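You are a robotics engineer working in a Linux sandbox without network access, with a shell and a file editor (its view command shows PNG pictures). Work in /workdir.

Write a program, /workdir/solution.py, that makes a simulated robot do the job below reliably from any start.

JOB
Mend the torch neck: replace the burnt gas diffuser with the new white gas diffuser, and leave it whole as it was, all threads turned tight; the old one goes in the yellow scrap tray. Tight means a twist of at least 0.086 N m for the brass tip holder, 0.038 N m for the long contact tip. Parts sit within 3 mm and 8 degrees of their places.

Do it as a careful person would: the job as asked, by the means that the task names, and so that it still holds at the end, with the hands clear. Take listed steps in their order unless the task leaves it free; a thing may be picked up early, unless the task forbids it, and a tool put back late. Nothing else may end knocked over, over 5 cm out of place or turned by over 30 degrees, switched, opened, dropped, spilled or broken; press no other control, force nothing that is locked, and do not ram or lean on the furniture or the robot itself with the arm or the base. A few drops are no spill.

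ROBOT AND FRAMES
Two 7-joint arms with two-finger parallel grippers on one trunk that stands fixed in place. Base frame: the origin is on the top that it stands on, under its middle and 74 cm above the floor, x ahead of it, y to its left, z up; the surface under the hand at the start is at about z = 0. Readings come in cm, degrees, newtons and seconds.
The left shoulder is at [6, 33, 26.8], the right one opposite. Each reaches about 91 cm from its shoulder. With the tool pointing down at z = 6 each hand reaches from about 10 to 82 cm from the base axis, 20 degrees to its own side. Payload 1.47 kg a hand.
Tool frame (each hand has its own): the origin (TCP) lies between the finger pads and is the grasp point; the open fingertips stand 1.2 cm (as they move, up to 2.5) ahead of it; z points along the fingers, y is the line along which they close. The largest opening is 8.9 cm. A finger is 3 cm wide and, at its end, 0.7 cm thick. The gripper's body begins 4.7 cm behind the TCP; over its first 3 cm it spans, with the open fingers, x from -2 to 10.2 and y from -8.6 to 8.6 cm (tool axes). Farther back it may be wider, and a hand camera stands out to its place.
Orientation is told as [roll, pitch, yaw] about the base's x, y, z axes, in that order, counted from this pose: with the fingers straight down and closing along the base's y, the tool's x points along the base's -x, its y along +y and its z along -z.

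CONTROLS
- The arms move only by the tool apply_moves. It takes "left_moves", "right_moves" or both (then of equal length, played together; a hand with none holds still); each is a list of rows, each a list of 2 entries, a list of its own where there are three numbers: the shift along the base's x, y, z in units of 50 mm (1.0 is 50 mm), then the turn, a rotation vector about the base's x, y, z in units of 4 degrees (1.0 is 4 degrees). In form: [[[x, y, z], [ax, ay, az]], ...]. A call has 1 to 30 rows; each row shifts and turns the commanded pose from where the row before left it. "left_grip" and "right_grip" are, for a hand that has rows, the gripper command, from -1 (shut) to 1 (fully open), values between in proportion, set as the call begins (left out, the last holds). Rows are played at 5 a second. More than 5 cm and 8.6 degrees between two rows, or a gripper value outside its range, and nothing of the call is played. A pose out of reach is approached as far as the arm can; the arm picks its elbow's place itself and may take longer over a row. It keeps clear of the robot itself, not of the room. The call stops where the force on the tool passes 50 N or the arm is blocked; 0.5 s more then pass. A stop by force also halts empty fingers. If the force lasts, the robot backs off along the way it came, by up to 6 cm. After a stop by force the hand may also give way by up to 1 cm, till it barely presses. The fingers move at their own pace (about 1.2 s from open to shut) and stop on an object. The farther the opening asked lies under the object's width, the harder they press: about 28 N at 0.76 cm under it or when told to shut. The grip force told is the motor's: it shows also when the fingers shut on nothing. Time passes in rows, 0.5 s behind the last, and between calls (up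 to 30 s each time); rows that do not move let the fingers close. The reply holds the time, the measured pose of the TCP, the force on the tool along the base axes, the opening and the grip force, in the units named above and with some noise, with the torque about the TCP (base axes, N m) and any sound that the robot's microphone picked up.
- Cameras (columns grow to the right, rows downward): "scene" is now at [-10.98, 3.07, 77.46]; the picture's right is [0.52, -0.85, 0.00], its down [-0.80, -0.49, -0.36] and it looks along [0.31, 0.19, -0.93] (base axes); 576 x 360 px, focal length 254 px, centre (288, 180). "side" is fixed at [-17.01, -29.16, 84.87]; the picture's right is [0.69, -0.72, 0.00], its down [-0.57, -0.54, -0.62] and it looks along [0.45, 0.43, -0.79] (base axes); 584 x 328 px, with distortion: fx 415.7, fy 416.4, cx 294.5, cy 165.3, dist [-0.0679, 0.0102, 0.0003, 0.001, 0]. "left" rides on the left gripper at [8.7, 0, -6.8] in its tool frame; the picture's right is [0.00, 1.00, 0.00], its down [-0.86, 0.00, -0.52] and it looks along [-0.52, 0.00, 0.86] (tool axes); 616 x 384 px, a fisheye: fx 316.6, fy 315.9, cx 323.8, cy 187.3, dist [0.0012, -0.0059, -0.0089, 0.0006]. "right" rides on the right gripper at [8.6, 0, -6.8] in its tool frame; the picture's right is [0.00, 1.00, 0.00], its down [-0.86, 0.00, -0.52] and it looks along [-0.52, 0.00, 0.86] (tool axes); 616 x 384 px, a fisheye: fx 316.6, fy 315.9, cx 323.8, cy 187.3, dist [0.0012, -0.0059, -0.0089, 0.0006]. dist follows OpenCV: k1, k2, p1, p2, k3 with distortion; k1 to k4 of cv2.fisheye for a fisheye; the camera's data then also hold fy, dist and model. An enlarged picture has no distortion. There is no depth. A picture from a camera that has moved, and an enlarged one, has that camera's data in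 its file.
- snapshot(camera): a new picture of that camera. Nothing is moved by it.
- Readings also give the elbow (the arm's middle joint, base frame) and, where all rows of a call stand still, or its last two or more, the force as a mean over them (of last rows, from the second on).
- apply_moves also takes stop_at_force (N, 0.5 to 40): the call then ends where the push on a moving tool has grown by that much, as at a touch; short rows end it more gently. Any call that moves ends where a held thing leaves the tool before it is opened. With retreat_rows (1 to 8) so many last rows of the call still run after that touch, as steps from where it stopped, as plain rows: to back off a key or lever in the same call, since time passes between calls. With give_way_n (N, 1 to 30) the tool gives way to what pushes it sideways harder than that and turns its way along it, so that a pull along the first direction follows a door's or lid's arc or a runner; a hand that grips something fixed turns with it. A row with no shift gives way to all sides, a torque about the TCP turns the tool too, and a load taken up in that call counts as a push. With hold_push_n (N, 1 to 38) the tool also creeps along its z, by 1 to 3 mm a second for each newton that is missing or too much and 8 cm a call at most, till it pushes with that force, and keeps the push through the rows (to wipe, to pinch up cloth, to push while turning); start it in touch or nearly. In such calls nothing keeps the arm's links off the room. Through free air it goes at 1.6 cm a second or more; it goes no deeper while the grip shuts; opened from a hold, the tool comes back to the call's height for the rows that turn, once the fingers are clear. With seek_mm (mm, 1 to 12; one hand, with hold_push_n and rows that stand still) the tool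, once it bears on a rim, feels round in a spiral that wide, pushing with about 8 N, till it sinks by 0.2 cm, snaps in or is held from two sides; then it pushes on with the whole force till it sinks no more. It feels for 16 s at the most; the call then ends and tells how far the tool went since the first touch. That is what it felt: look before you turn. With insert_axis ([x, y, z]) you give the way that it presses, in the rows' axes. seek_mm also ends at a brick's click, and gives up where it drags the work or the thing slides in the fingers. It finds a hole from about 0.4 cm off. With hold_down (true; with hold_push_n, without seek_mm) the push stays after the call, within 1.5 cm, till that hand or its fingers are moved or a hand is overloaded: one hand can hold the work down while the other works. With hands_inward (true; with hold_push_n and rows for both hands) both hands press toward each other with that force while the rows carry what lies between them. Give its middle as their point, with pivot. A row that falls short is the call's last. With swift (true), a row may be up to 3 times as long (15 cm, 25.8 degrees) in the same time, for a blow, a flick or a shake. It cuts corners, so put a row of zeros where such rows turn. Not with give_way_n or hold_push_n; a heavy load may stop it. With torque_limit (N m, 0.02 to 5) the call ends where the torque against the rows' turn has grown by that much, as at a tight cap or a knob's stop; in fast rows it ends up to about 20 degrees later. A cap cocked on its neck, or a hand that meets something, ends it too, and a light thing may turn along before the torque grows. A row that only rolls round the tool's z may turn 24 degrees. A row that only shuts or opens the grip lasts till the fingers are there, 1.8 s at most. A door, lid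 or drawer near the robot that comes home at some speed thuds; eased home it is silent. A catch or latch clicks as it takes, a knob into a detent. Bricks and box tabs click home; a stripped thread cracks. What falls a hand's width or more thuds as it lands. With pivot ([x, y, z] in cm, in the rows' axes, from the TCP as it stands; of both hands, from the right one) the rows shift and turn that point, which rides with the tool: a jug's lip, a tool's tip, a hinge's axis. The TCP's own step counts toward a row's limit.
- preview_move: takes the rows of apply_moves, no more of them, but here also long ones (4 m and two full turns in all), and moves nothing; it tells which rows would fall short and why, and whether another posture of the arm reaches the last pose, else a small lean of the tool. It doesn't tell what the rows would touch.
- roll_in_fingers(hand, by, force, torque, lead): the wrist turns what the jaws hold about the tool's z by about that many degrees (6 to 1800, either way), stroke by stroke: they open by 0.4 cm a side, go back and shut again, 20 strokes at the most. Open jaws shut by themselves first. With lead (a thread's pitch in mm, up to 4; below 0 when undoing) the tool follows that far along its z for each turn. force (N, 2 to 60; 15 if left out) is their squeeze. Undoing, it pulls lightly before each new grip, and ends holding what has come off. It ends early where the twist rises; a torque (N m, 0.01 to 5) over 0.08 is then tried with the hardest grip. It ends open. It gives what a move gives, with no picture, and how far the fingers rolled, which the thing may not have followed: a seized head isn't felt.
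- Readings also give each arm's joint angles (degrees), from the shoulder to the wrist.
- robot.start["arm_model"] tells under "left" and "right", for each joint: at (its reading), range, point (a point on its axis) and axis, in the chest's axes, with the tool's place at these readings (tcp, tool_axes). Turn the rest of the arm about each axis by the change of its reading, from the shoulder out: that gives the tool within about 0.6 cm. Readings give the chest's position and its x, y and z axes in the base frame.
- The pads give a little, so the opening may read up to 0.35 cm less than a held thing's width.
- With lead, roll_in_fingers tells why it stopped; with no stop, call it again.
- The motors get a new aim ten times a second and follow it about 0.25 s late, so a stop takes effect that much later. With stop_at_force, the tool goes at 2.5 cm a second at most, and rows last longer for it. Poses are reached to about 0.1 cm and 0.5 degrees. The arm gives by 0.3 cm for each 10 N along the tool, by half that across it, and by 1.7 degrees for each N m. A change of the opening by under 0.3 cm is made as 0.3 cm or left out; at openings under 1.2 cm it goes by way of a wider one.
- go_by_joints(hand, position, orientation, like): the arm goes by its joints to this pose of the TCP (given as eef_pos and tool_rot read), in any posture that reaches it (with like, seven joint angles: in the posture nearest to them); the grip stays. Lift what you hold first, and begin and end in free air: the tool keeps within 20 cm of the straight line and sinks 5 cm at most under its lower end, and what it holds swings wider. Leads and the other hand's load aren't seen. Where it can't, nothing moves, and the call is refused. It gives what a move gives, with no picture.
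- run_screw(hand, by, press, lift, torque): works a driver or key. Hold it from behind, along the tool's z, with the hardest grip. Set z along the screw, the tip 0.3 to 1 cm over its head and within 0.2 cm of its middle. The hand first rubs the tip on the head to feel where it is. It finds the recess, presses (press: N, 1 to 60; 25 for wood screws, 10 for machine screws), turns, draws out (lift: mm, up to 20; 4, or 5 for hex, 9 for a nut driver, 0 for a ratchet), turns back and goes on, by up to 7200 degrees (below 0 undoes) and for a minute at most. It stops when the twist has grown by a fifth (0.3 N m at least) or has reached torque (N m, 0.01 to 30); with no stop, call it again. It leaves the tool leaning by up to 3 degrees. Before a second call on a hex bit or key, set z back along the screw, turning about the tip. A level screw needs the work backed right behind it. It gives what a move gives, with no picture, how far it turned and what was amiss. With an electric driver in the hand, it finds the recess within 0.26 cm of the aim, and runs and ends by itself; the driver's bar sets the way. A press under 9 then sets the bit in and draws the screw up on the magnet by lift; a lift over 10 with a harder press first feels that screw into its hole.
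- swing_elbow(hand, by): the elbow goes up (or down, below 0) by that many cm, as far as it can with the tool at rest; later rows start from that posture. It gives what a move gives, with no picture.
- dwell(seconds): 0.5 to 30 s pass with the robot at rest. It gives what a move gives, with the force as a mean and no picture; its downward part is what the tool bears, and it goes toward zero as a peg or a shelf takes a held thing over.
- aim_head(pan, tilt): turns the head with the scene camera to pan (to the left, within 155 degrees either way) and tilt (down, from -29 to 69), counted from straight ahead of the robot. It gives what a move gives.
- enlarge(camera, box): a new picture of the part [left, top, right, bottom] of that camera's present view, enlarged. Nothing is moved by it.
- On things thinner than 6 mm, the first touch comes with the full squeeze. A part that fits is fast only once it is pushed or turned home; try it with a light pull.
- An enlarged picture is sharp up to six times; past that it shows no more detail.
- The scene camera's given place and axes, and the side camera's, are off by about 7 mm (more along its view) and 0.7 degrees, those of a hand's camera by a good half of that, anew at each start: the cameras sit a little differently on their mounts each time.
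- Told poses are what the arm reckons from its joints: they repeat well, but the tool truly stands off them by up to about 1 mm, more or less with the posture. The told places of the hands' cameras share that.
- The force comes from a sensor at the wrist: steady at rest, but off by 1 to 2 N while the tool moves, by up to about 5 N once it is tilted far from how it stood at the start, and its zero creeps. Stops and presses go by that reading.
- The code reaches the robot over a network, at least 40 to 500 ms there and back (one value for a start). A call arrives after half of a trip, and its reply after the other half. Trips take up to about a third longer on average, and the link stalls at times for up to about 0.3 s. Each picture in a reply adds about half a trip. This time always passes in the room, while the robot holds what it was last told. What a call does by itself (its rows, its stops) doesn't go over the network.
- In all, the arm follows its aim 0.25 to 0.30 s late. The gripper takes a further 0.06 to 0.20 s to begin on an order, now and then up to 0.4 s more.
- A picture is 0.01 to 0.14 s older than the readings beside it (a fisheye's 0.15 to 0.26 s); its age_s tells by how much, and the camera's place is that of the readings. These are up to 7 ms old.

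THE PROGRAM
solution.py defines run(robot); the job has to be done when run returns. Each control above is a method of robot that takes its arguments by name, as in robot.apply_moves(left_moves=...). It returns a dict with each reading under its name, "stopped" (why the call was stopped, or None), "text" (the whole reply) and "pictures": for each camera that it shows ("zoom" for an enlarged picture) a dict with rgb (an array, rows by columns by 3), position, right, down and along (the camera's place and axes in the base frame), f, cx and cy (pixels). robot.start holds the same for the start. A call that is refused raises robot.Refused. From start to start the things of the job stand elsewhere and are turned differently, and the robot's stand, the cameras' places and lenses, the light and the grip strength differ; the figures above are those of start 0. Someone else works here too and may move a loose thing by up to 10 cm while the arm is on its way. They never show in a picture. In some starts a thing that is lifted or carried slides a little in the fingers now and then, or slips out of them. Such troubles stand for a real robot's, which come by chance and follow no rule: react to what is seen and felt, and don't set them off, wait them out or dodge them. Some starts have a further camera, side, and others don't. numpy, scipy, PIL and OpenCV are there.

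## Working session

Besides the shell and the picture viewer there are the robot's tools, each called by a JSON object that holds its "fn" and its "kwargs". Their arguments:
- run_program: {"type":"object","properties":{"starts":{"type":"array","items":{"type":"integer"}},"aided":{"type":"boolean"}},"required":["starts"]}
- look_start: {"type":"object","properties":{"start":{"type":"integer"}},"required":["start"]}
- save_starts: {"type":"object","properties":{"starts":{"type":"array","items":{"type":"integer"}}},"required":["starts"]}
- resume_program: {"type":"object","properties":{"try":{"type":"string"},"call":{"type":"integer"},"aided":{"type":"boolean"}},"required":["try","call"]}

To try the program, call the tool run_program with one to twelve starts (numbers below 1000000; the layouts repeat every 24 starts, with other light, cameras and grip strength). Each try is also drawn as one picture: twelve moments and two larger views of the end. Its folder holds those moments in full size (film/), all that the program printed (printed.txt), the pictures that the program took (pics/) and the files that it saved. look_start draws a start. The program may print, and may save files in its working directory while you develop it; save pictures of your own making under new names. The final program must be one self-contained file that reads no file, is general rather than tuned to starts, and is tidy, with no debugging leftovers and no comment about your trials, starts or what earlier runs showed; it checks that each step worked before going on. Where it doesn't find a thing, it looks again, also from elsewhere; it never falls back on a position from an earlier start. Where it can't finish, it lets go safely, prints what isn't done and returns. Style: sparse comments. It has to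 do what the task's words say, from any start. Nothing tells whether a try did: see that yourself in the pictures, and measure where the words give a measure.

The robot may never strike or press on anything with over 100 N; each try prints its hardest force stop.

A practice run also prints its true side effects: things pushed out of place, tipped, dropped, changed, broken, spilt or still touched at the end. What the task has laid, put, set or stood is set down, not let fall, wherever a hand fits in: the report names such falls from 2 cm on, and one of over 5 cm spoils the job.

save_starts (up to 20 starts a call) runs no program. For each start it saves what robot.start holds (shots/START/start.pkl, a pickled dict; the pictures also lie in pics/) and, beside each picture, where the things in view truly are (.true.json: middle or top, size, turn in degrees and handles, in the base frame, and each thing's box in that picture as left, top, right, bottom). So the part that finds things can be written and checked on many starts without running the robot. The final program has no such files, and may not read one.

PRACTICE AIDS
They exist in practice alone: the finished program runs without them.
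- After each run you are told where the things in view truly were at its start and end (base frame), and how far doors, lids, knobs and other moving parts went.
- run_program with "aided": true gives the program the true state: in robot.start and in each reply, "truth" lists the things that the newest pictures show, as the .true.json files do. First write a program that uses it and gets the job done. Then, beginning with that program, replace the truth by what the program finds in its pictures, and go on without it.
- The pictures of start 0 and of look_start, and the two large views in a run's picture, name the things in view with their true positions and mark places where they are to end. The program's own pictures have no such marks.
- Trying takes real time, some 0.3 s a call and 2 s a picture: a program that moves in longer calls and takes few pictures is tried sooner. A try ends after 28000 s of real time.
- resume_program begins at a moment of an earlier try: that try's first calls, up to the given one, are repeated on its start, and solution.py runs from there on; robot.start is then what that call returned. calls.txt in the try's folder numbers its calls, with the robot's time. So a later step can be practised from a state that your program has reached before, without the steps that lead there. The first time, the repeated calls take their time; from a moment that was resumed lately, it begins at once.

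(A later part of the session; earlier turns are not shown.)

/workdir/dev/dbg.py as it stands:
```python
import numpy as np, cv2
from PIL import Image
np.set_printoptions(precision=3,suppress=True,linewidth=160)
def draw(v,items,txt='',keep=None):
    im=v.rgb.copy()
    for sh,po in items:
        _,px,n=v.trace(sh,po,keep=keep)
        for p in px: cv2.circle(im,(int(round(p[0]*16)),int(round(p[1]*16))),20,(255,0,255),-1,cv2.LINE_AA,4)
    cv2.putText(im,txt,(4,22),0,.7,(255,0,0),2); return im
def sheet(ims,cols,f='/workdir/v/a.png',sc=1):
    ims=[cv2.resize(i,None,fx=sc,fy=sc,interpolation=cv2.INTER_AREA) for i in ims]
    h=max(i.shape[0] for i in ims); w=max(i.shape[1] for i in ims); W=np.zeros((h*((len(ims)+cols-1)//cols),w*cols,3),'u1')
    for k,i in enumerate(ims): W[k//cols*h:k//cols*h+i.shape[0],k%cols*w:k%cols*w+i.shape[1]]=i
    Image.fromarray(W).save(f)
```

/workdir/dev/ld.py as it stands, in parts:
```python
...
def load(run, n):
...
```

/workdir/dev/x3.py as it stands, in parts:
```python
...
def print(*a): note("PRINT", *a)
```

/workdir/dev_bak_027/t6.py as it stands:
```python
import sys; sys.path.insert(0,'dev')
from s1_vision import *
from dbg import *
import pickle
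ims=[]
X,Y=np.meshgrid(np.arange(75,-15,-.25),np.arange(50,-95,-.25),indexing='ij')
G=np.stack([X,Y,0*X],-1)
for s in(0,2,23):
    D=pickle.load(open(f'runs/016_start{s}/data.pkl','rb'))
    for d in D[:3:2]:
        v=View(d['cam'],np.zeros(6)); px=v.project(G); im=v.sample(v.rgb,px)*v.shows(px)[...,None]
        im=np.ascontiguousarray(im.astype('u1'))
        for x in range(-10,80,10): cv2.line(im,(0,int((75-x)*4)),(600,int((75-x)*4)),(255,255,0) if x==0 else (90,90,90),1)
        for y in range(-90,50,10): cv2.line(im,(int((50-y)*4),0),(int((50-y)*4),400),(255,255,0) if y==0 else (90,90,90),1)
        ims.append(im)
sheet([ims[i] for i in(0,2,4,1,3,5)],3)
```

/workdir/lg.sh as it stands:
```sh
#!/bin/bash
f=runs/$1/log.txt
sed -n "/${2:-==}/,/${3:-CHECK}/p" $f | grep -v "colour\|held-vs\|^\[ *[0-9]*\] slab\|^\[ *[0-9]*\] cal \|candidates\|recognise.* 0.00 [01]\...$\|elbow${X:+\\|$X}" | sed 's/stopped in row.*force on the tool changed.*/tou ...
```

```bash
cd /workdir && W=170 ./lg.sh 032_start44 "== new diffuser 1" "XXX" | head -70; grep -n "elbow" runs/032_start37/log.txt | head -20; sed -n '/== nozzle 0/,/== tip holder 0/p' runs/032_start37/log.txt | grep -v "no way\|recognise\|slab" | tail -22 | cut -c1-170
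```

```text
[162] == new diffuser 1
[163] inspect new diffuser [26.601 -57.703 -0.001] 0.89 1.00
[163] !!! FOUND WRONG new diffuser [26.6, 16.5, 1.9] [0. -74.2 -0.9] tilt 0 0
[163] grasp [0. 0. -140.175] 3.35 [0. 0. 2.049]
[164] confirm new diffuser [0.001 0.026 0.] 0.95 1.00
[165] confirm new diffuser [-0.013 0.006 -0.007] 0.95 1.00
[165] closed new diffuser 1.87 [0. 0.1 0.8]
[165] TOSSED new diffuser [29.746 -18.501 0.]
[165] search new diffuser [29.673 -18.436 3.143]
[167] recognise new diffuser [29.916 -18.173 1.] [29.95 -18.6 0.49]^[-0.01 -0. 1.] 0.75 1.00
[168] inspect new diffuser [29.833 -18.576 0.483] 0.91 1.00
[168] !!! FOUND WRONG new diffuser [26.6, 16.5, 1.9] [3.22 -35.08 -0.42] tilt 0 1
[168] drag new diffuser [-0.153 -0.988 3.449] [0. 0. -98.779] [-1.75 -3.031 0.]
[168] drag [0.019 0.025 -0.042] [0.4 0. 1.6]
[168] drag [-1.751 -3.035 -0.042] [0.1 0.2 0.5]
[168] PRINT Trying again: the fingers found no room round the new diffuser.
[169] inspect new diffuser [28.082 -21.611 0.483] 0.00 0.00
[169] recognise new diffuser [28.073 -21.612 1.483] [30.33 -19.58 0.33]^[-0.98 0.15 0.12] 0.14 0.67
[169] search new diffuser [28.082 -21.611 0.483]
[171] recognise new diffuser [29.895 -18.479 1.] [29.83 -18.75 0.57]^[-0.01 -0. 1.] 0.74 1.00
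[172] recognise new diffuser [29.821 -18.746 1.567] [29.71 -18.73 0.41]^[-0.01 -0. 1.] 0.87 1.00
[173] recognise new diffuser [29.708 -18.73 1.41] [29.72 -18.69 0.45]^[-0.01 -0. 1.] 0.81 1.00
[173] two views new diffuser [29.74 -18.73 0.38]^[-0. -0. 1.] 0.82
[173] !!! FOUND WRONG new diffuser [26.6, 16.5, 1.9] [3.13 -35.23 -0.52] tilt 0 0
[173] drag new diffuser [0.192 -0.981 3.44] [0. 0. -78.955] [-2.681 -2.25 0.]
[173] drag [0.007 0.032 0.038] [0. 0.2 1.8]
[173] drag [-2.623 -2.248 0.058] [-0.1 0. 0.8]
[173] PRINT Trying again: the fingers found no room round the new diffuser.
[174] inspect new diffuser [27.108 -20.979 0.382] 0.00 0.00
[174] search new diffuser [27.108 -20.979 0.382]
[176] recognise new diffuser [29.646 -18.651 1.] [29.59 -18.93 0.5]^[-0.01 -0. 1.] 0.75 1.00
[177] recognise new diffuser [29.581 -18.926 1.503] [29.48 -18.87 0.45]^[-0.01 -0. 1.] 0.88 1.00
[178] recognise new diffuser [29.47 -18.877 1.447] [29.49 -18.87 0.44]^[-0.01 -0. 1.] 0.84 1.00
[178] two views new diffuser [29.49 -18.87 0.43]^[-0.01 -0. 1.] 0.86
[178] !!! FOUND WRONG new diffuser [26.6, 16.5, 1.9] [2.88 -35.38 -0.47] tilt 0 0
[178] drag new diffuser [-0.314 -0.389 3.44] [0. 0. -38.949] [-2.681 -2.25 0.]
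[178] drag [0.03 -0.034 0.019] [-0.3 -0.2 1.5]
[178] drag [-2.64 -2.244 -0.011] [-0.2 0.4 0.7]
[178] PRINT Trying again: the fingers found no room round the new diffuser.
[179] inspect new diffuser [26.844 -21.121 0.431] 0.00 0.00
[179] search new diffuser [26.844 -21.121 0.431]
[181] recognise new diffuser [29.675 -18.567 1.] [29.55 -18.9 0.53]^[-0.01 -0. 1.] 0.75 1.00
[182] recognise new diffuser [29.537 -18.904 1.53] [29.45 -18.88 0.44]^[-0.01 -0. 1.] 0.88 1.00
[183] recognise new diffuser [29.447 -18.879 1.437] [29.48 -18.81 0.44]^[-0.01 -0. 1.] 0.85 1.00
[183] two views new diffuser [29.51 -18.89 0.34]^[-0.01 0.01 1.] 0.84
[183] !!! FOUND WRONG new diffuser [26.6, 16.5, 1.9] [2.91 -35.38 -0.56] tilt 0 0
[183] drag new diffuser [-0.315 -0.389 3.44] [0. 0. -38.981] [-2.681 -2.25 0.]
[183] drag [-0.003 -0. 0.086] [0.2 0.4 1.2]
[183] drag [-2.653 -2.29 0.086] [-0.1 0.3 0.8]
[183] PRINT Trying again: the fingers found no room round the new diffuser.
[184] inspect new diffuser [26.855 -21.171 0.344] 0.00 0.00
[184] search new diffuser [26.855 -21.171 0.344]
[186] recognise new diffuser [29.618 -18.516 1.] [29.55 -18.86 0.54]^[-0.01 -0. 1.] 0.74 1.00
[187] recognise new diffuser [29.54 -18.86 1.544] [29.46 -18.86 0.41]^[-0.01 -0. 1.] 0.87 1.00
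[188] recognise new diffuser [29.453 -18.863 1.408] [29.46 -18.83 0.42]^[-0.01 -0. 1.] 0.84 1.00
[188] two views new diffuser [29.48 -18.86 0.37]^[-0. -0. 1.] 0.85
[188] !!! FOUND WRONG new diffuser [26.6, 16.5, 1.9] [2.87 -35.36 -0.53] tilt 0 0
[188] drag new diffuser [-0.314 -0.389 3.44] [0. 0. -38.91] [-1.75 -3.031 0.]
[188] drag [-0.008 0.011 0.069] [0. 0.3 1.4]
[188] drag [-1.848 -3.079 0.049] [0.3 0.6 0.9]
[188] PRINT Trying again: the fingers found no room round the new diffuser.
[189] inspect new diffuser [27.624 -21.941 0.371] 0.00 0.00
[189] recognise new diffuser [27.624 -21.941 1.371] [28.71 -18.71 2.92]^[-0.93 0.13 0.35] 0.10 0.71
[189] search new diffuser [27.624 -21.941 0.371]
[191] recognise new diffuser [29.604 -18.865 1.] [29.45 -19.14 0.51]^[-0.01 -0. 1.] 0.75 1.00
[192] recognise new diffuser [29.443 -19.138 1.513] [29.37 -19.12 0.43]^[-0.01 -0. 1.] 0.89 1.00
[193] recognise new diffuser [29.368 -19.123 1.427] [29.4 -19.12 0.42]^[-0. 0. 1.] 0.92 1.00
[193] two views new diffuser [29.39 -19.13 0.39]^[-0. 0. 1.] 0.90
[193] !!! FOUND WRONG new diffuser [26.6, 16.5, 1.9] [2.79 -35.63 -0.51] tilt 0 0
[193] drag new diffuser [0. 0. 3.44] [0. 0. -59.308] [-2.681 -2.25 0.]
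30:[ 15]    elbow [10.88, -5.5, 36.98] [81.9, 60.0, -11.3, 46.8, 9.6, 74.1, -153.6]
47:[ 17]    elbow [10.01, -5.91, 38.5] [84.5, 57.1, -15.6, 56.1, 14.1, 68.1, -36.3]
54:[ 17]    elbow [8.1, -5.8, 38.81] [90.5, 57.0, -26.2, 59.1, 23.4, 68.5, 140.1]
56:[ 18]    elbow [11.0, -5.1, 35.92] [82.8, 62.3, -15.4, 41.1, 13.7, 77.9, 85.6]
68:[ 19]    elbow [13.0, -6.39, 38.1] [74.4, 57.5, 4.4, 54.0, -4.1, 68.8, -28.6]
74:[ 19]    elbow [9.7, -6.2, 39.17] [85.3, 55.6, -16.6, 59.2, 15.0, 67.2, 143.0]
78:[ 20]    elbow [11.6, -5.68, 37.3] [79.7, 59.2, -6.4, 45.6, 5.7, 75.3, 88.5]
90:[ 21]    elbow [14.4, -6.8, 38.09] [69.8, 57.7, 13.1, 54.7, -11.8, 68.7, -25.9]
96:[ 21]    elbow [10.09, -6.19, 39.21] [83.9, 55.6, -13.9, 58.7, 12.3, 67.0, 144.6]
98:[ 22]    elbow [11.91, -6.9, 39.81] [78.0, 53.9, -3.8, 55.0, 3.1, 71.2, 88.9]
107:[ 25]    elbow [14.3, -6.09, 36.4] [69.6, 61.5, 17.6, 44.7, -15.7, 75.6, -144.7]
124:[ 27]    elbow [11.4, -6.02, 38.19] [79.8, 57.4, -6.5, 54.5, 5.7, 68.5, -32.8]
131:[ 27]    elbow [11.4, -6.6, 39.42] [79.4, 54.9, -5.3, 58.9, 4.8, 66.4, 147.9]
133:[ 28]    elbow [13.0, -7.1, 39.71] [73.9, 54.1, 4.2, 54.8, -3.7, 71.3, 91.7]
142:[ 31]    elbow [14.5, -6.09, 36.2] [68.8, 62.0, 20.2, 44.6, -18.3, 75.7, -143.5]
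221:[ 32]    elbow [14.42, -6.21, 36.8] [69.1, 60.8, 19.4, 44.6, -17.4, 76.6, -144.0]
300:[ 33]    elbow [14.21, -6.3, 36.98] [69.8, 60.2, 17.3, 45.3, -15.5, 76.1, -144.5]
379:[ 34]    elbow [14.2, -6.2, 36.81] [69.7, 60.6, 17.6, 44.7, -15.8, 76.6, -144.6]
397:[ 36]    elbow [14.49, -6.81, 38.1] [69.3, 57.9, 14.5, 54.6, -13.1, 68.8, -25.0]
447:[ 54]    elbow [17.98, -23.9, 52.5] [-123.4, -25.7, 108.6, 128.8, -146.6, -47.6, 175.0]
[ 29]   two views nozzle [25.89 35.33  1.13]^[-0.99  0.11  0.03] 0.41
[ 29] search nozzle [18.271 34.503  1.227]
[ 30]  candidates [(0.7, [21.5, 36.0]), (0.06, [25.6, -5.0]), (0.02, [60.8, -1.0]), (0.01, [1.5, -66.8])]
[ 31]    elbow [14.5, -6.09, 36.2] [68.8, 62.0, 20.2, 44.6, -18.3, 75.7, -143.5]
[ 32]    found nozzle [21.7, 35.8, 1.3] [ 0.25 -0.01 -0.06] tilt 90 90
[ 32] PRINT Trying again: the fingers found no room round the nozzle.
[ 32]    elbow [14.42, -6.21, 36.8] [69.1, 60.8, 19.4, 44.6, -17.4, 76.6, -144.0]
[ 33]    found nozzle [21.7, 35.8, 1.3] [ 0.24 -0.01 -0.06] tilt 90 90
[ 33] PRINT Trying again: the fingers found no room round the nozzle.
[ 33]    elbow [14.21, -6.3, 36.98] [69.8, 60.2, 17.3, 45.3, -15.5, 76.1, -144.5]
[ 34]    found nozzle [21.7, 35.8, 1.3] [ 0.26 -0.01 -0.05] tilt 90 90
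[ 34] PRINT Trying again: the fingers found no room round the nozzle.
[ 34]    elbow [14.2, -6.2, 36.81] [69.7, 60.6, 17.6, 44.7, -15.8, 76.6, -144.6]
[ 36]   two views nozzle [17.97 36.22  1.27]^[ 0.99 -0.12  0.  ] 0.69
[ 36]    found nozzle [21.7, 35.8, 1.3] [ 0.24 -0.05 -0.02] tilt 90 90
[ 36]    elbow [14.49, -6.81, 38.1] [69.3, 57.9, 14.5, 54.6, -13.1, 68.8, -25.0]
[ 36]   drag nozzle [ 0.291 -0.957  3.829] [  0.      0.    -73.053] [ 0.608 -3.447  0.   ]
[ 36]   drag [-0.093  0.086 -0.076] [ 0.3 -0.3  0.9]
[ 36]   drag [ 0.457 -3.394 -0.086] [0.1 0.2 0.1]
[ 36] PRINT Trying again: the fingers found no room round the nozzle.
[ 36] FAILED too many setbacks with the nozzle
[ 36] == tip holder 0
```

View /workdir/runs/032_start37/film.png

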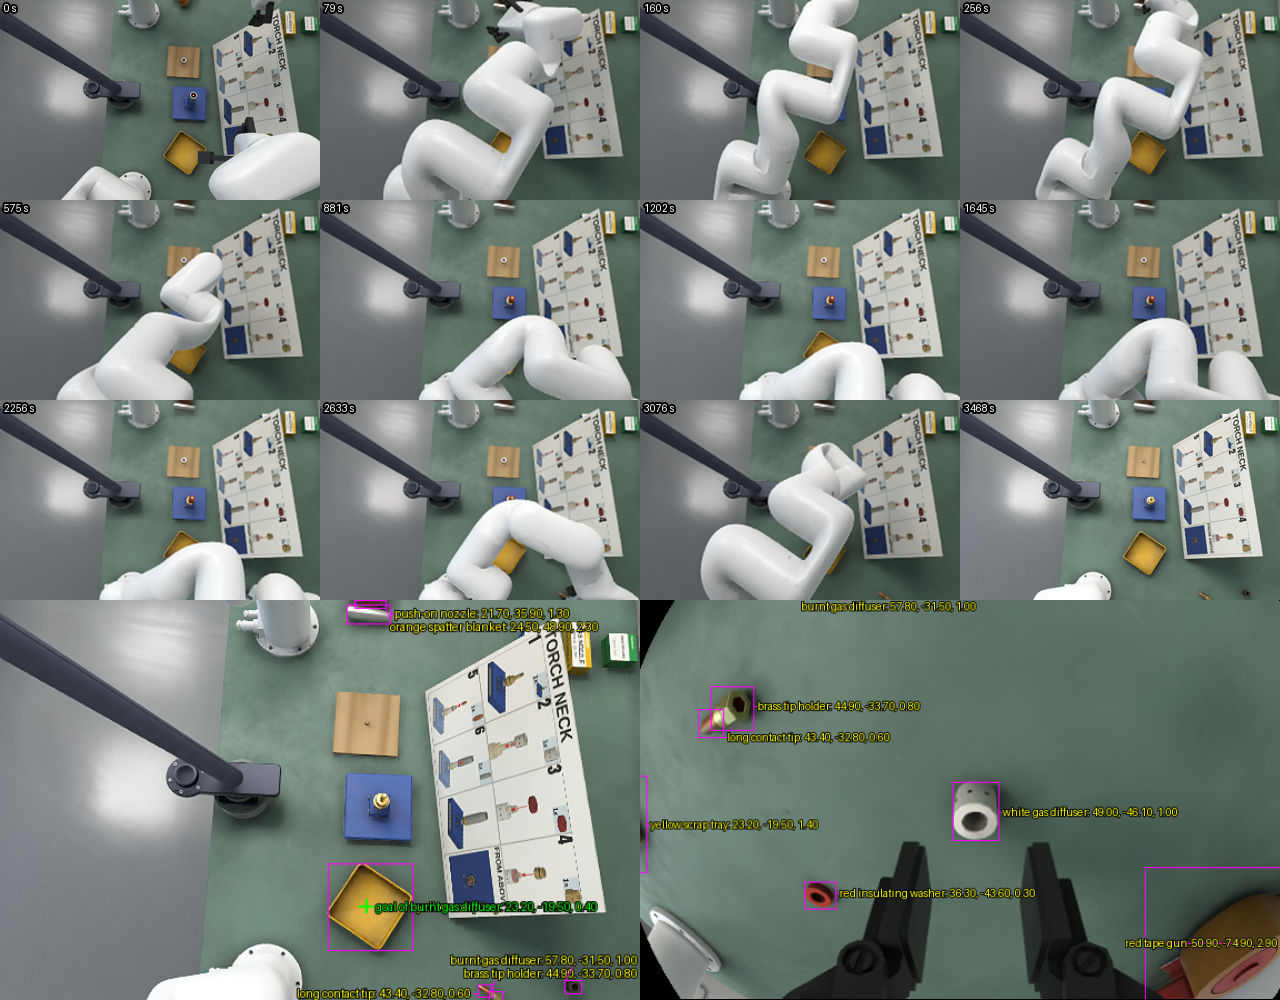

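```bash
cd /workdir && sed -n '397,450p' runs/032_start37/log.txt | grep -v "slab" | cut -c1-170; head -c 1500 runs/032_start37/calls.txt; grep -h "elbow" runs/03[01]*/log.txt runs/025*/log.txt | awk '{print $(NF-2), $(NF-1)}' | tr -d ',' | awk '{if($1<a)a=$1; if($1>b)b=$1; if(c==""||$2<c)c=$2; if($2>d)d=$2} END{print a,b,c,d}'
```

```text
[ 36]    elbow [14.49, -6.81, 38.1] [69.3, 57.9, 14.5, 54.6, -13.1, 68.8, -25.0]
[ 36]   drag nozzle [ 0.291 -0.957  3.829] [  0.      0.    -73.053] [ 0.608 -3.447  0.   ]
[ 36]   drag [-0.093  0.086 -0.076] [ 0.3 -0.3  0.9]
[ 36]   drag [ 0.457 -3.394 -0.086] [0.1 0.2 0.1]
[ 36] PRINT Trying again: the fingers found no room round the nozzle.
[ 36] FAILED too many setbacks with the nozzle
[ 36] == tip holder 0
[ 37]   on neck tip holder [-0.018  0.003  0.006] [-0.001  0.001  1.   ] 0.97 1.00
[ 37]    found tip holder [24.5, -2.0, 11.1] [ 0.15 -0.06  0.01] tilt 0 0
[ 37]   roll  [-0.14  0.06 13.39] [-0.3  0.7 38.8] 2.44 strokes: 6
[ 38]   on neck tip holder [-0.014  0.005  0.382] [-0.005  0.001  1.   ] 0.92 1.00
[ 38]    found tip holder [24.5, -2.0, 11.4] [ 0.15 -0.05  0.08] tilt 0 0
[ 38]   roll it has come off its thread and is still held [-0.2   0.01 13.92] [-0.3  0.1 29.1] 1.56 stopped: it has come off its thread and is still held
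[ 38] TOSSED tip holder [ 27.334 -20.999   0.   ]
[ 38] search tip holder [ 26.638 -19.833   3.77 ]
[ 39]  candidates [(0.9, [25.1, -20.4]), (0.33, [24.9, 0.7]), (0.26, [24.9, 8.5])]
[ 40]   recognise tip holder [ 25.072 -20.356   1.   ] [ 26.33 -20.38   1.68]^[-0.88  0.44 -0.16] 0.92 0.71
[ 41]   recognise tip holder [ 24.559 -19.506   1.359] [ 26.16 -20.25   1.32]^[-0.89  0.44 -0.11] 0.95 1.00
[ 42]   recognise tip holder [ 24.379 -19.365   1.103] [ 26.23 -20.36   1.28]^[-0.89  0.44 -0.12] 0.97 1.00
[ 42]   two views tip holder [ 26.25 -20.35   1.24]^[-0.89  0.44 -0.12] 0.93
[ 42]    found tip holder [25.4, -19.9, 1.2] [ 0.14 -0.11 -0.05] tilt 97 97
[ 42]   grasp [  0.      0.    -26.002] 2.96 [ 1.071 -0.522  2.04 ]
[ 43]   confirm tip holder [-0.002 -0.007  0.005] 0.96 0.96
[ 44]   confirm tip holder [-0.022  0.019  0.002] 0.90 1.00
[ 44]   closed tip holder 1.52 [ 0.5 -0.1  0. ]
[ 45]   held tip holder [0.004 0.001 0.004] [ 0.992 -0.001  0.123] 0.41 | [ 0.075 -0.109 -0.017] [ 0.995 -0.001  0.104] 0.99
[ 45]    held-vs-truth [ 0.11 -0.13 -0.06] tilt 90 -96.00
[ 45]   set down tip holder [ 0.082 -0.05   0.038] [0.4 0.2 0.9]
[ 46]   recognise tip holder [ 44.079 -33.311   0.861] [ 45.15 -31.62   0.83]^[-0.51 -0.85 -0.12] 0.95 0.71
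[ 47]   recognise tip holder [ 44.138 -33.328   0.592] [ 45.45 -31.92   1.21]^[-0.6  -0.76 -0.25] 0.67 0.83
[ 47]   two views tip holder [ 45.14 -31.65   0.83]^[-0.51 -0.85 -0.12] 0.83
[ 47]    found tip holder [44.7, -32.2, 0.8] [ 0.03 -0.14 -0.06] tilt 97 97
[ 47]   grasp [   0.      60.    -120.819] 2.39 [-0.878 -1.471  2.011]
[ 48]   confirm tip holder [ 0.002 -0.032 -0.002] 0.95 0.92
[ 49]   confirm tip holder [-0.011  0.015 -0.   ] 0.83 1.00
[ 49]   closed tip holder 1.00 [0.4 0.6 0.7]
[ 50]   held tip holder [0.013 0.005 0.014] [-0.601 -0.007 -0.799] 0.65 | [-0.233  0.111  0.178] [-0.546 -0.008 -0.838] 0.71
[ 50]    held-vs-truth [-0.04 -0.11 -0.01] tilt 4 36.90
[ 50]   set down tip holder [0.025 0.286 0.017] [0.  0.4 1.8]
[ 51]   inspect tip holder [ 38.633 -30.623   0.005] 0.96 1.00
[ 51]    found tip holder [38.5, -30.5, 0.8] [ 0.13 -0.12  0.  ] tilt 0 0
[ 51]   grasp [  0.      0.    -85.816] 2.96 [0.    0.    0.758]
[ 52]   confirm tip holder [-0.064  0.013  0.005] 0.98 1.00
[ 53]   confirm tip holder [ 0.02  -0.031  0.008] 0.91 1.00
[ 53]   closed tip holder 1.52 [0.3 0.  0.3]
[ 54]   held tip holder [-0.014  0.008  0.002] [-0.001 -0.003 -1.   ] 0.39 | [ 0.097  0.12  -0.071] [ 0.016 -0.004 -1.   ] 0.96
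[ 54]    held-vs-truth [ 0.09 -0.03  0.12] tilt 0 -0.90
[ 54]   set down tip holder [0.123 0.075 0.084] [0.5 0.3 1.1]
[ 54]    elbow [17.98, -23.9, 52.5] [-123.4, -25.7, 108.6, 128.8, -146.6, -47.6, 175.0]
[ 55]   inspect tip holder [ 38.104 -33.996   0.005] 0.98 1.00
[ 55]    found tip holder [38.0, -33.9, 0.8] [ 0.1 -0.1  0. ] tilt 0 0
[ 55] == tip holder 1
1 4.7 s apply_moves
2 7.8 s go_by_joints
3 11.1 s apply_moves
4 11.3 s snapshot
5 14.0 s apply_moves
6 14.2 s snapshot
7 16.9 s apply_moves
8 17.1 s snapshot
9 19.9 s apply_moves
10 20.0 s snapshot
11 20.6 s preview_move
12 23.6 s apply_moves
13 23.7 s enlarge
14 24.0 s preview_move
15 26.5 s apply_moves
16 26.6 s enlarge
17 27.0 s preview_move
18 29.1 s apply_moves
19 29.2 s enlarge
20 29.5 s preview_move
21 31.4 s apply_moves
22 31.5 s enlarge
23 31.9 s preview_move
24 35.5 s apply_moves
25 35.7 s enlarge
26 36.0 s preview_move
27 39.7 s apply_moves
28 39.8 s enlarge
29 40.1 s preview_move
30 42.1 s apply_moves
31 42.2 s enlarge
32 42.6 s preview_move
33 47.5 s apply_moves
34 47.6 s enlarge
35 48.3 s preview_move
36 50.0 s apply_moves
37 50.2 s enlarge
38 52.4 s apply_moves
39 56.1 s apply_moves
40 57.4 s apply_moves
41 58.5 s apply_moves
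42 59.6 s apply_moves
43 60.7 s apply_moves
44 62.2 s apply_moves
45 67.0 s apply_moves
46 68.3 s preview_move
47 73.6 s apply_moves
48 74.9 s apply_moves
49 76.2 s apply_moves
50 77.5 s apply_moves
51 79.2 s apply_moves
52 79.5 s preview_move
53 82.2 s apply_moves
54 82.3 s snapshot
55 82.7 s enlarge
56 84.5 s preview_move
57 89.0 s apply_moves
58 90.0 s swing_elbow
59 90.2 s enlarge
60 91.9 s preview_move
61 92.2 s preview_move
62 92.4 s preview_move
63 92.6 s preview_move
64 92.9 s preview_move
65 96.6 s apply_moves
66 96.7 s enlarge
67 99.0 s preview_move
68 99.2 s preview_move
69 99.5 s preview_move
70 99.8 s preview_move
71 101.3 s a-173.5 16.1 -70.8 99.4
```

```bash
cd /workdir && python3 - <<'E'
import pickle
s=pickle.load(open('shots/0/start.pkl','rb'))
print(s['arm_model']['right'])
E
cat dev/t6.py; cat dev/ld.py
```

```text
{'at': [28.89, 8.67, 11.55, 87.59, -1.69, 83.92, -139.53], 'range': [[-175.0, 175.0], [-116.0, 118.0], [-175.0, 175.0], [-3.0, 181.0], [-175.0, 175.0], [-95.0, 178.0], [-175.0, 175.0]], 'point': [[6.0, -33.0, 0.0], [6.0, -33.0, 0.0], [9.87, -30.87, 28.97], [13.81, -27.49, 28.19], [40.49, -5.02, 32.27], [40.49, -5.02, 32.27], [46.26, -0.08, 22.57]], 'axis': [[0.0, 0.0, 1.0], [-0.4831, 0.8756, 0.0], [0.1319, 0.0728, 0.9886], [-0.6467, 0.7622, 0.0302], [0.7562, 0.6457, -0.106], [-0.6493, 0.7605, 0.0008], [-0.0005, 0.0006, -1.0]], 'slides': [False, False, False, False, False, False, False], 'tcp': [46.25, -0.07, 7.59], 'tool_axes': [[-1.0, -0.0003, 0.0005], [-0.0003, 1.0, 0.0006], [-0.0005, 0.0006, -1.0]]}
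from ld import *
import time,os
ims=[];R={}
P={p.name:p for p in(S.NOZZLE,S.HOLDER,S.WASHER,S.OLD,S.NEW)}
for a in sys.argv[2:]:
    run,n=a.split(':'); n=int(n); run=run if '_' in run else last.split('_')[0]+'_start'+run; last=run
    v,j,m=load(run,n)
    if run not in R: R[run]=room(run)
    j.room=R[run]
    for l in open(f'runs/{run}/log.txt'):
        k=re.match(r'\[ *%d\] +recognise ([a-z ]+?) \[(.*?)\]'%n,l)
        if k:
            part=P[k[1]]; t=time.time(); pose,sh=j.recognise(v,part,np.array(k[2].split(),float)); t=time.time()-t
            tr=m['truth'].get(S.NAMES[part.name]); c=pose.foot+pose.axis*(0.8 if part is S.HOLDER else part.length/2)
            print(run[4:],n,part.name,f'{sh:.2f} {v.likeness(part,pose):.2f} {t:.1f}s',tr and (c-tr[0]).round(1),tr and tr[1],round(np.degrees(np.arccos(pose.axis[2]))))
            ims.append(draw(v,[(part,pose)] if sh else [],f'{run[4:]} {n} {sh:.2f}')); break
sheet(ims,int(sys.argv[1]),sc=float(os.environ.get('SC',.5)))
import sys, glob, json, pickle, re, numpy as np
sys.path[:0] = ['/workdir', '/workdir/dev']
from PIL import Image
import solution as S
from dbg import draw, sheet
S.note = lambda *a: None
class FakeHand(S.Hand):
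    def __init__(s, m): s.m = m
    pos = property(lambda s: s.m['pos']); rot = property(lambda s: s.m['rot']); opening = property(lambda s: s.m['opening'])
def metas(run):
    out = {}
    try:
        with open(f'/workdir/runs/{run}/looks.pkl', 'rb') as f:
            while True:
                m = pickle.load(f); out[m['n']] = m
    except (EOFError, FileNotFoundError): pass
    return out
def load(run, n):
    fs = sorted((f for f in glob.glob(f'/workdir/runs/{run}/pics/*.png') if '/000_' not in f), key=lambda f: int(f.split('/')[-1].split('_')[0]))
    f = fs[n - 1]; p = json.load(open(f[:-3] + 'json')); p['rgb'] = np.array(Image.open(f).convert('RGB')); p['position'] = np.array(p['position'])
    m = metas(run).get(n)
    if m is None:
        x = np.array(re.search(r'mount \[(.*)\]', open(f'/workdir/runs/{run}/log.txt').read())[1].split(), float)
        m = dict(mount=x[:6], neck=np.r_[x[6:], 0], pos=np.array([0, 0, 99.]), rot=S.rotation([0, 0, 0]), opening=8)
    job = S.Job.__new__(S.Job); job.hand = FakeHand(m); job.neck = m['neck']; job.places = {}; job.mount = m['mount']
    if run not in CAST: CAST[run] = S.commonest_tint(np.array(Image.open(fs[0]).convert('RGB')))
    job.cast = CAST[run]
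    return S.View(p, m['mount'], job.cast), job, m
CAST = {}
def room(run):
    r = S.Room(); vs = [load(run, n)[0] for n in (1, 2, 3, 4)]
    m = metas(run)
    if m:
        for v in vs: v.remount(m[max(m)]['mount'])
    return r if r.survey(vs) else None
```

```bash
cd /workdir && for f in runs/02[5-9]*/log.txt runs/03*/log.txt; do n=$(grep "elbow" $f | tr -d ',' | awk '$(NF-1)<0' | wc -l); [ $n -gt 0 ] && echo $f $n; done; for f in runs/03[01]*/log.txt; do grep -n "elbow" $f | tr -d ',' | awk -v f=$f '$(NF-1)<0 {print f, $0; exit}'; done; sed -n '/== nozzle 1/,$p' runs/032_start44/log.txt | grep -n "found\|FOUND" | head -30 | cut -c1-140
```

```text
runs/030_start30/log.txt 2
runs/031_start25/log.txt 13
runs/031_start36/log.txt 3
runs/031_start41/log.txt 78
runs/032_start37/log.txt 122
runs/030_start30/log.txt 92:[ 41]    elbow [19.79 -29.71 52.97] [26.7 19.7 -37.6 122.7 -162.4 -42.8 161.9]
runs/031_start25/log.txt 305:[129]    elbow [13.1 -8.09 41.49] [77.5 50.6 -17.3 70.4 -164.6 -61.3 14.4]
runs/031_start36/log.txt 402:[183]    elbow [29.69 -30.98 44.69] [15.3 46.6 -54.6 97.6 -136.5 -59.6 175.1]
runs/031_start41/log.txt 135:[ 58]    elbow [26.92 -33.02 48.01] [7.9 35.9 -33.9 96.2 -156.0 -55.1 159.7]
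3:[ 31]    found nozzle [40.5, -36.4, 4.0] [0.18 0.07 0.  ] tilt 0 0
25:[ 37]    found nozzle [21.1, 32.0, 1.4] [ 0.22  0.11 -0.01] tilt 90 90
39:[ 42]    found nozzle [43.6, -35.6, 1.4] [ 0.15  0.05 -0.15] tilt 90 90
48:[ 46]    found nozzle [40.9, -35.9, 4.0] [ 0.22  0.09 -0.01] tilt 0 0
57:[ 50]    found nozzle [40.9, -36.1, 4.0] [ 0.2   0.11 -0.01] tilt 0 0
60:[ 51]    found tip holder [24.5, -2.0, 11.1] [ 0.16  0.08 -0.02] tilt 0 0
63:[ 52]    found tip holder [24.5, -2.0, 11.3] [ 0.16  0.07 -0.08] tilt 0 0
66:[ 53]    found tip holder [24.5, -2.0, 11.4] [0.12 0.07 0.08] tilt 0 0
78:[ 57]    found tip holder [17.9, 17.8, 0.9] [ 0.22  0.1  -0.17] tilt 82 80
89:[ 62]    found tip holder [54.7, -33.8, 0.8] [ 0.19  0.   -0.02] tilt 97 97
98:[ 66]    found tip holder [34.5, -47.7, 0.8] [ 0.23  0.06 -0.  ] tilt 0 0
107:[ 70]    found tip holder [54.1, -35.3, 0.8] [ 0.17  0.04 -0.  ] tilt 0 0
110:[ 71]    found tip holder [54.1, -35.3, 0.8] [ 0.18  0.02 -0.  ] tilt 0 0
124:[ 77]    found tip holder [25.6, 8.9, 0.8] [0.14 0.14 0.06] tilt 97 97
135:[ 82]    found tip holder [54.8, -34.2, 0.8] [ 0.19  0.02 -0.14] tilt 97 97
144:[ 86]    found tip holder [34.5, -47.7, 0.8] [ 0.22  0.09 -0.  ] tilt 0 0
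153:[ 90]    found tip holder [54.1, -35.4, 0.8] [ 0.21  0.08 -0.  ] tilt 0 0
156:[ 91]    found washer [24.5, -2.0, 10.0] [ 0.15  0.09 -0.04] tilt 0 0
173:[100]    found washer [19.4, 12.5, 1.0] [ 0.12  0.11 -0.04] tilt 90 90
184:[105]    found washer [40.3, -49.0, 1.0] [ 0.11  0.01 -0.07] tilt 90 90
193:[109]    found washer [34.6, -47.8, 0.3] [ 0.2   0.02 -0.  ] tilt 180 0
203:[113]    found washer [34.4, -47.9, 0.3] [0.23 0.05 0.  ] tilt 180 0
206:[114]    found washer [34.4, -47.9, 0.3] [0.22 0.05 0.  ] tilt 180 0
220:[120]    found washer [32.2, -33.7, 0.3] [ 0.22  0.06 -0.03] tilt 180 0
229:[124]    found washer [34.5, -47.7, 0.3] [ 0.16  0.01 -0.  ] tilt 180 0
232:[125]    found burnt diffuser [24.5, -2.0, 8.7] [ 0.14  0.1  -0.01] tilt 0 0
243:[129] !!! FOUND WRONG burnt diffuser [24.5, -2.0, 8.7] [ 5.08 -8.23 -7.75] tilt 0 0
252:[133] !!! FOUND WRONG burnt diffuser [24.5, -2.0, 8.7] [ 24.37 -45.03  -7.7 ] tilt 0 0
255:[134] !!! FOUND WRONG burnt diffuser [24.5, -2.0, 8.7] [ 24.37 -45.04  -7.7 ] tilt 0 0
269:[140] !!! FOUND WRONG burnt diffuser [24.5, -2.0, 8.7] [ -1.9  -18.62  -7.3 ] tilt 0 90
```

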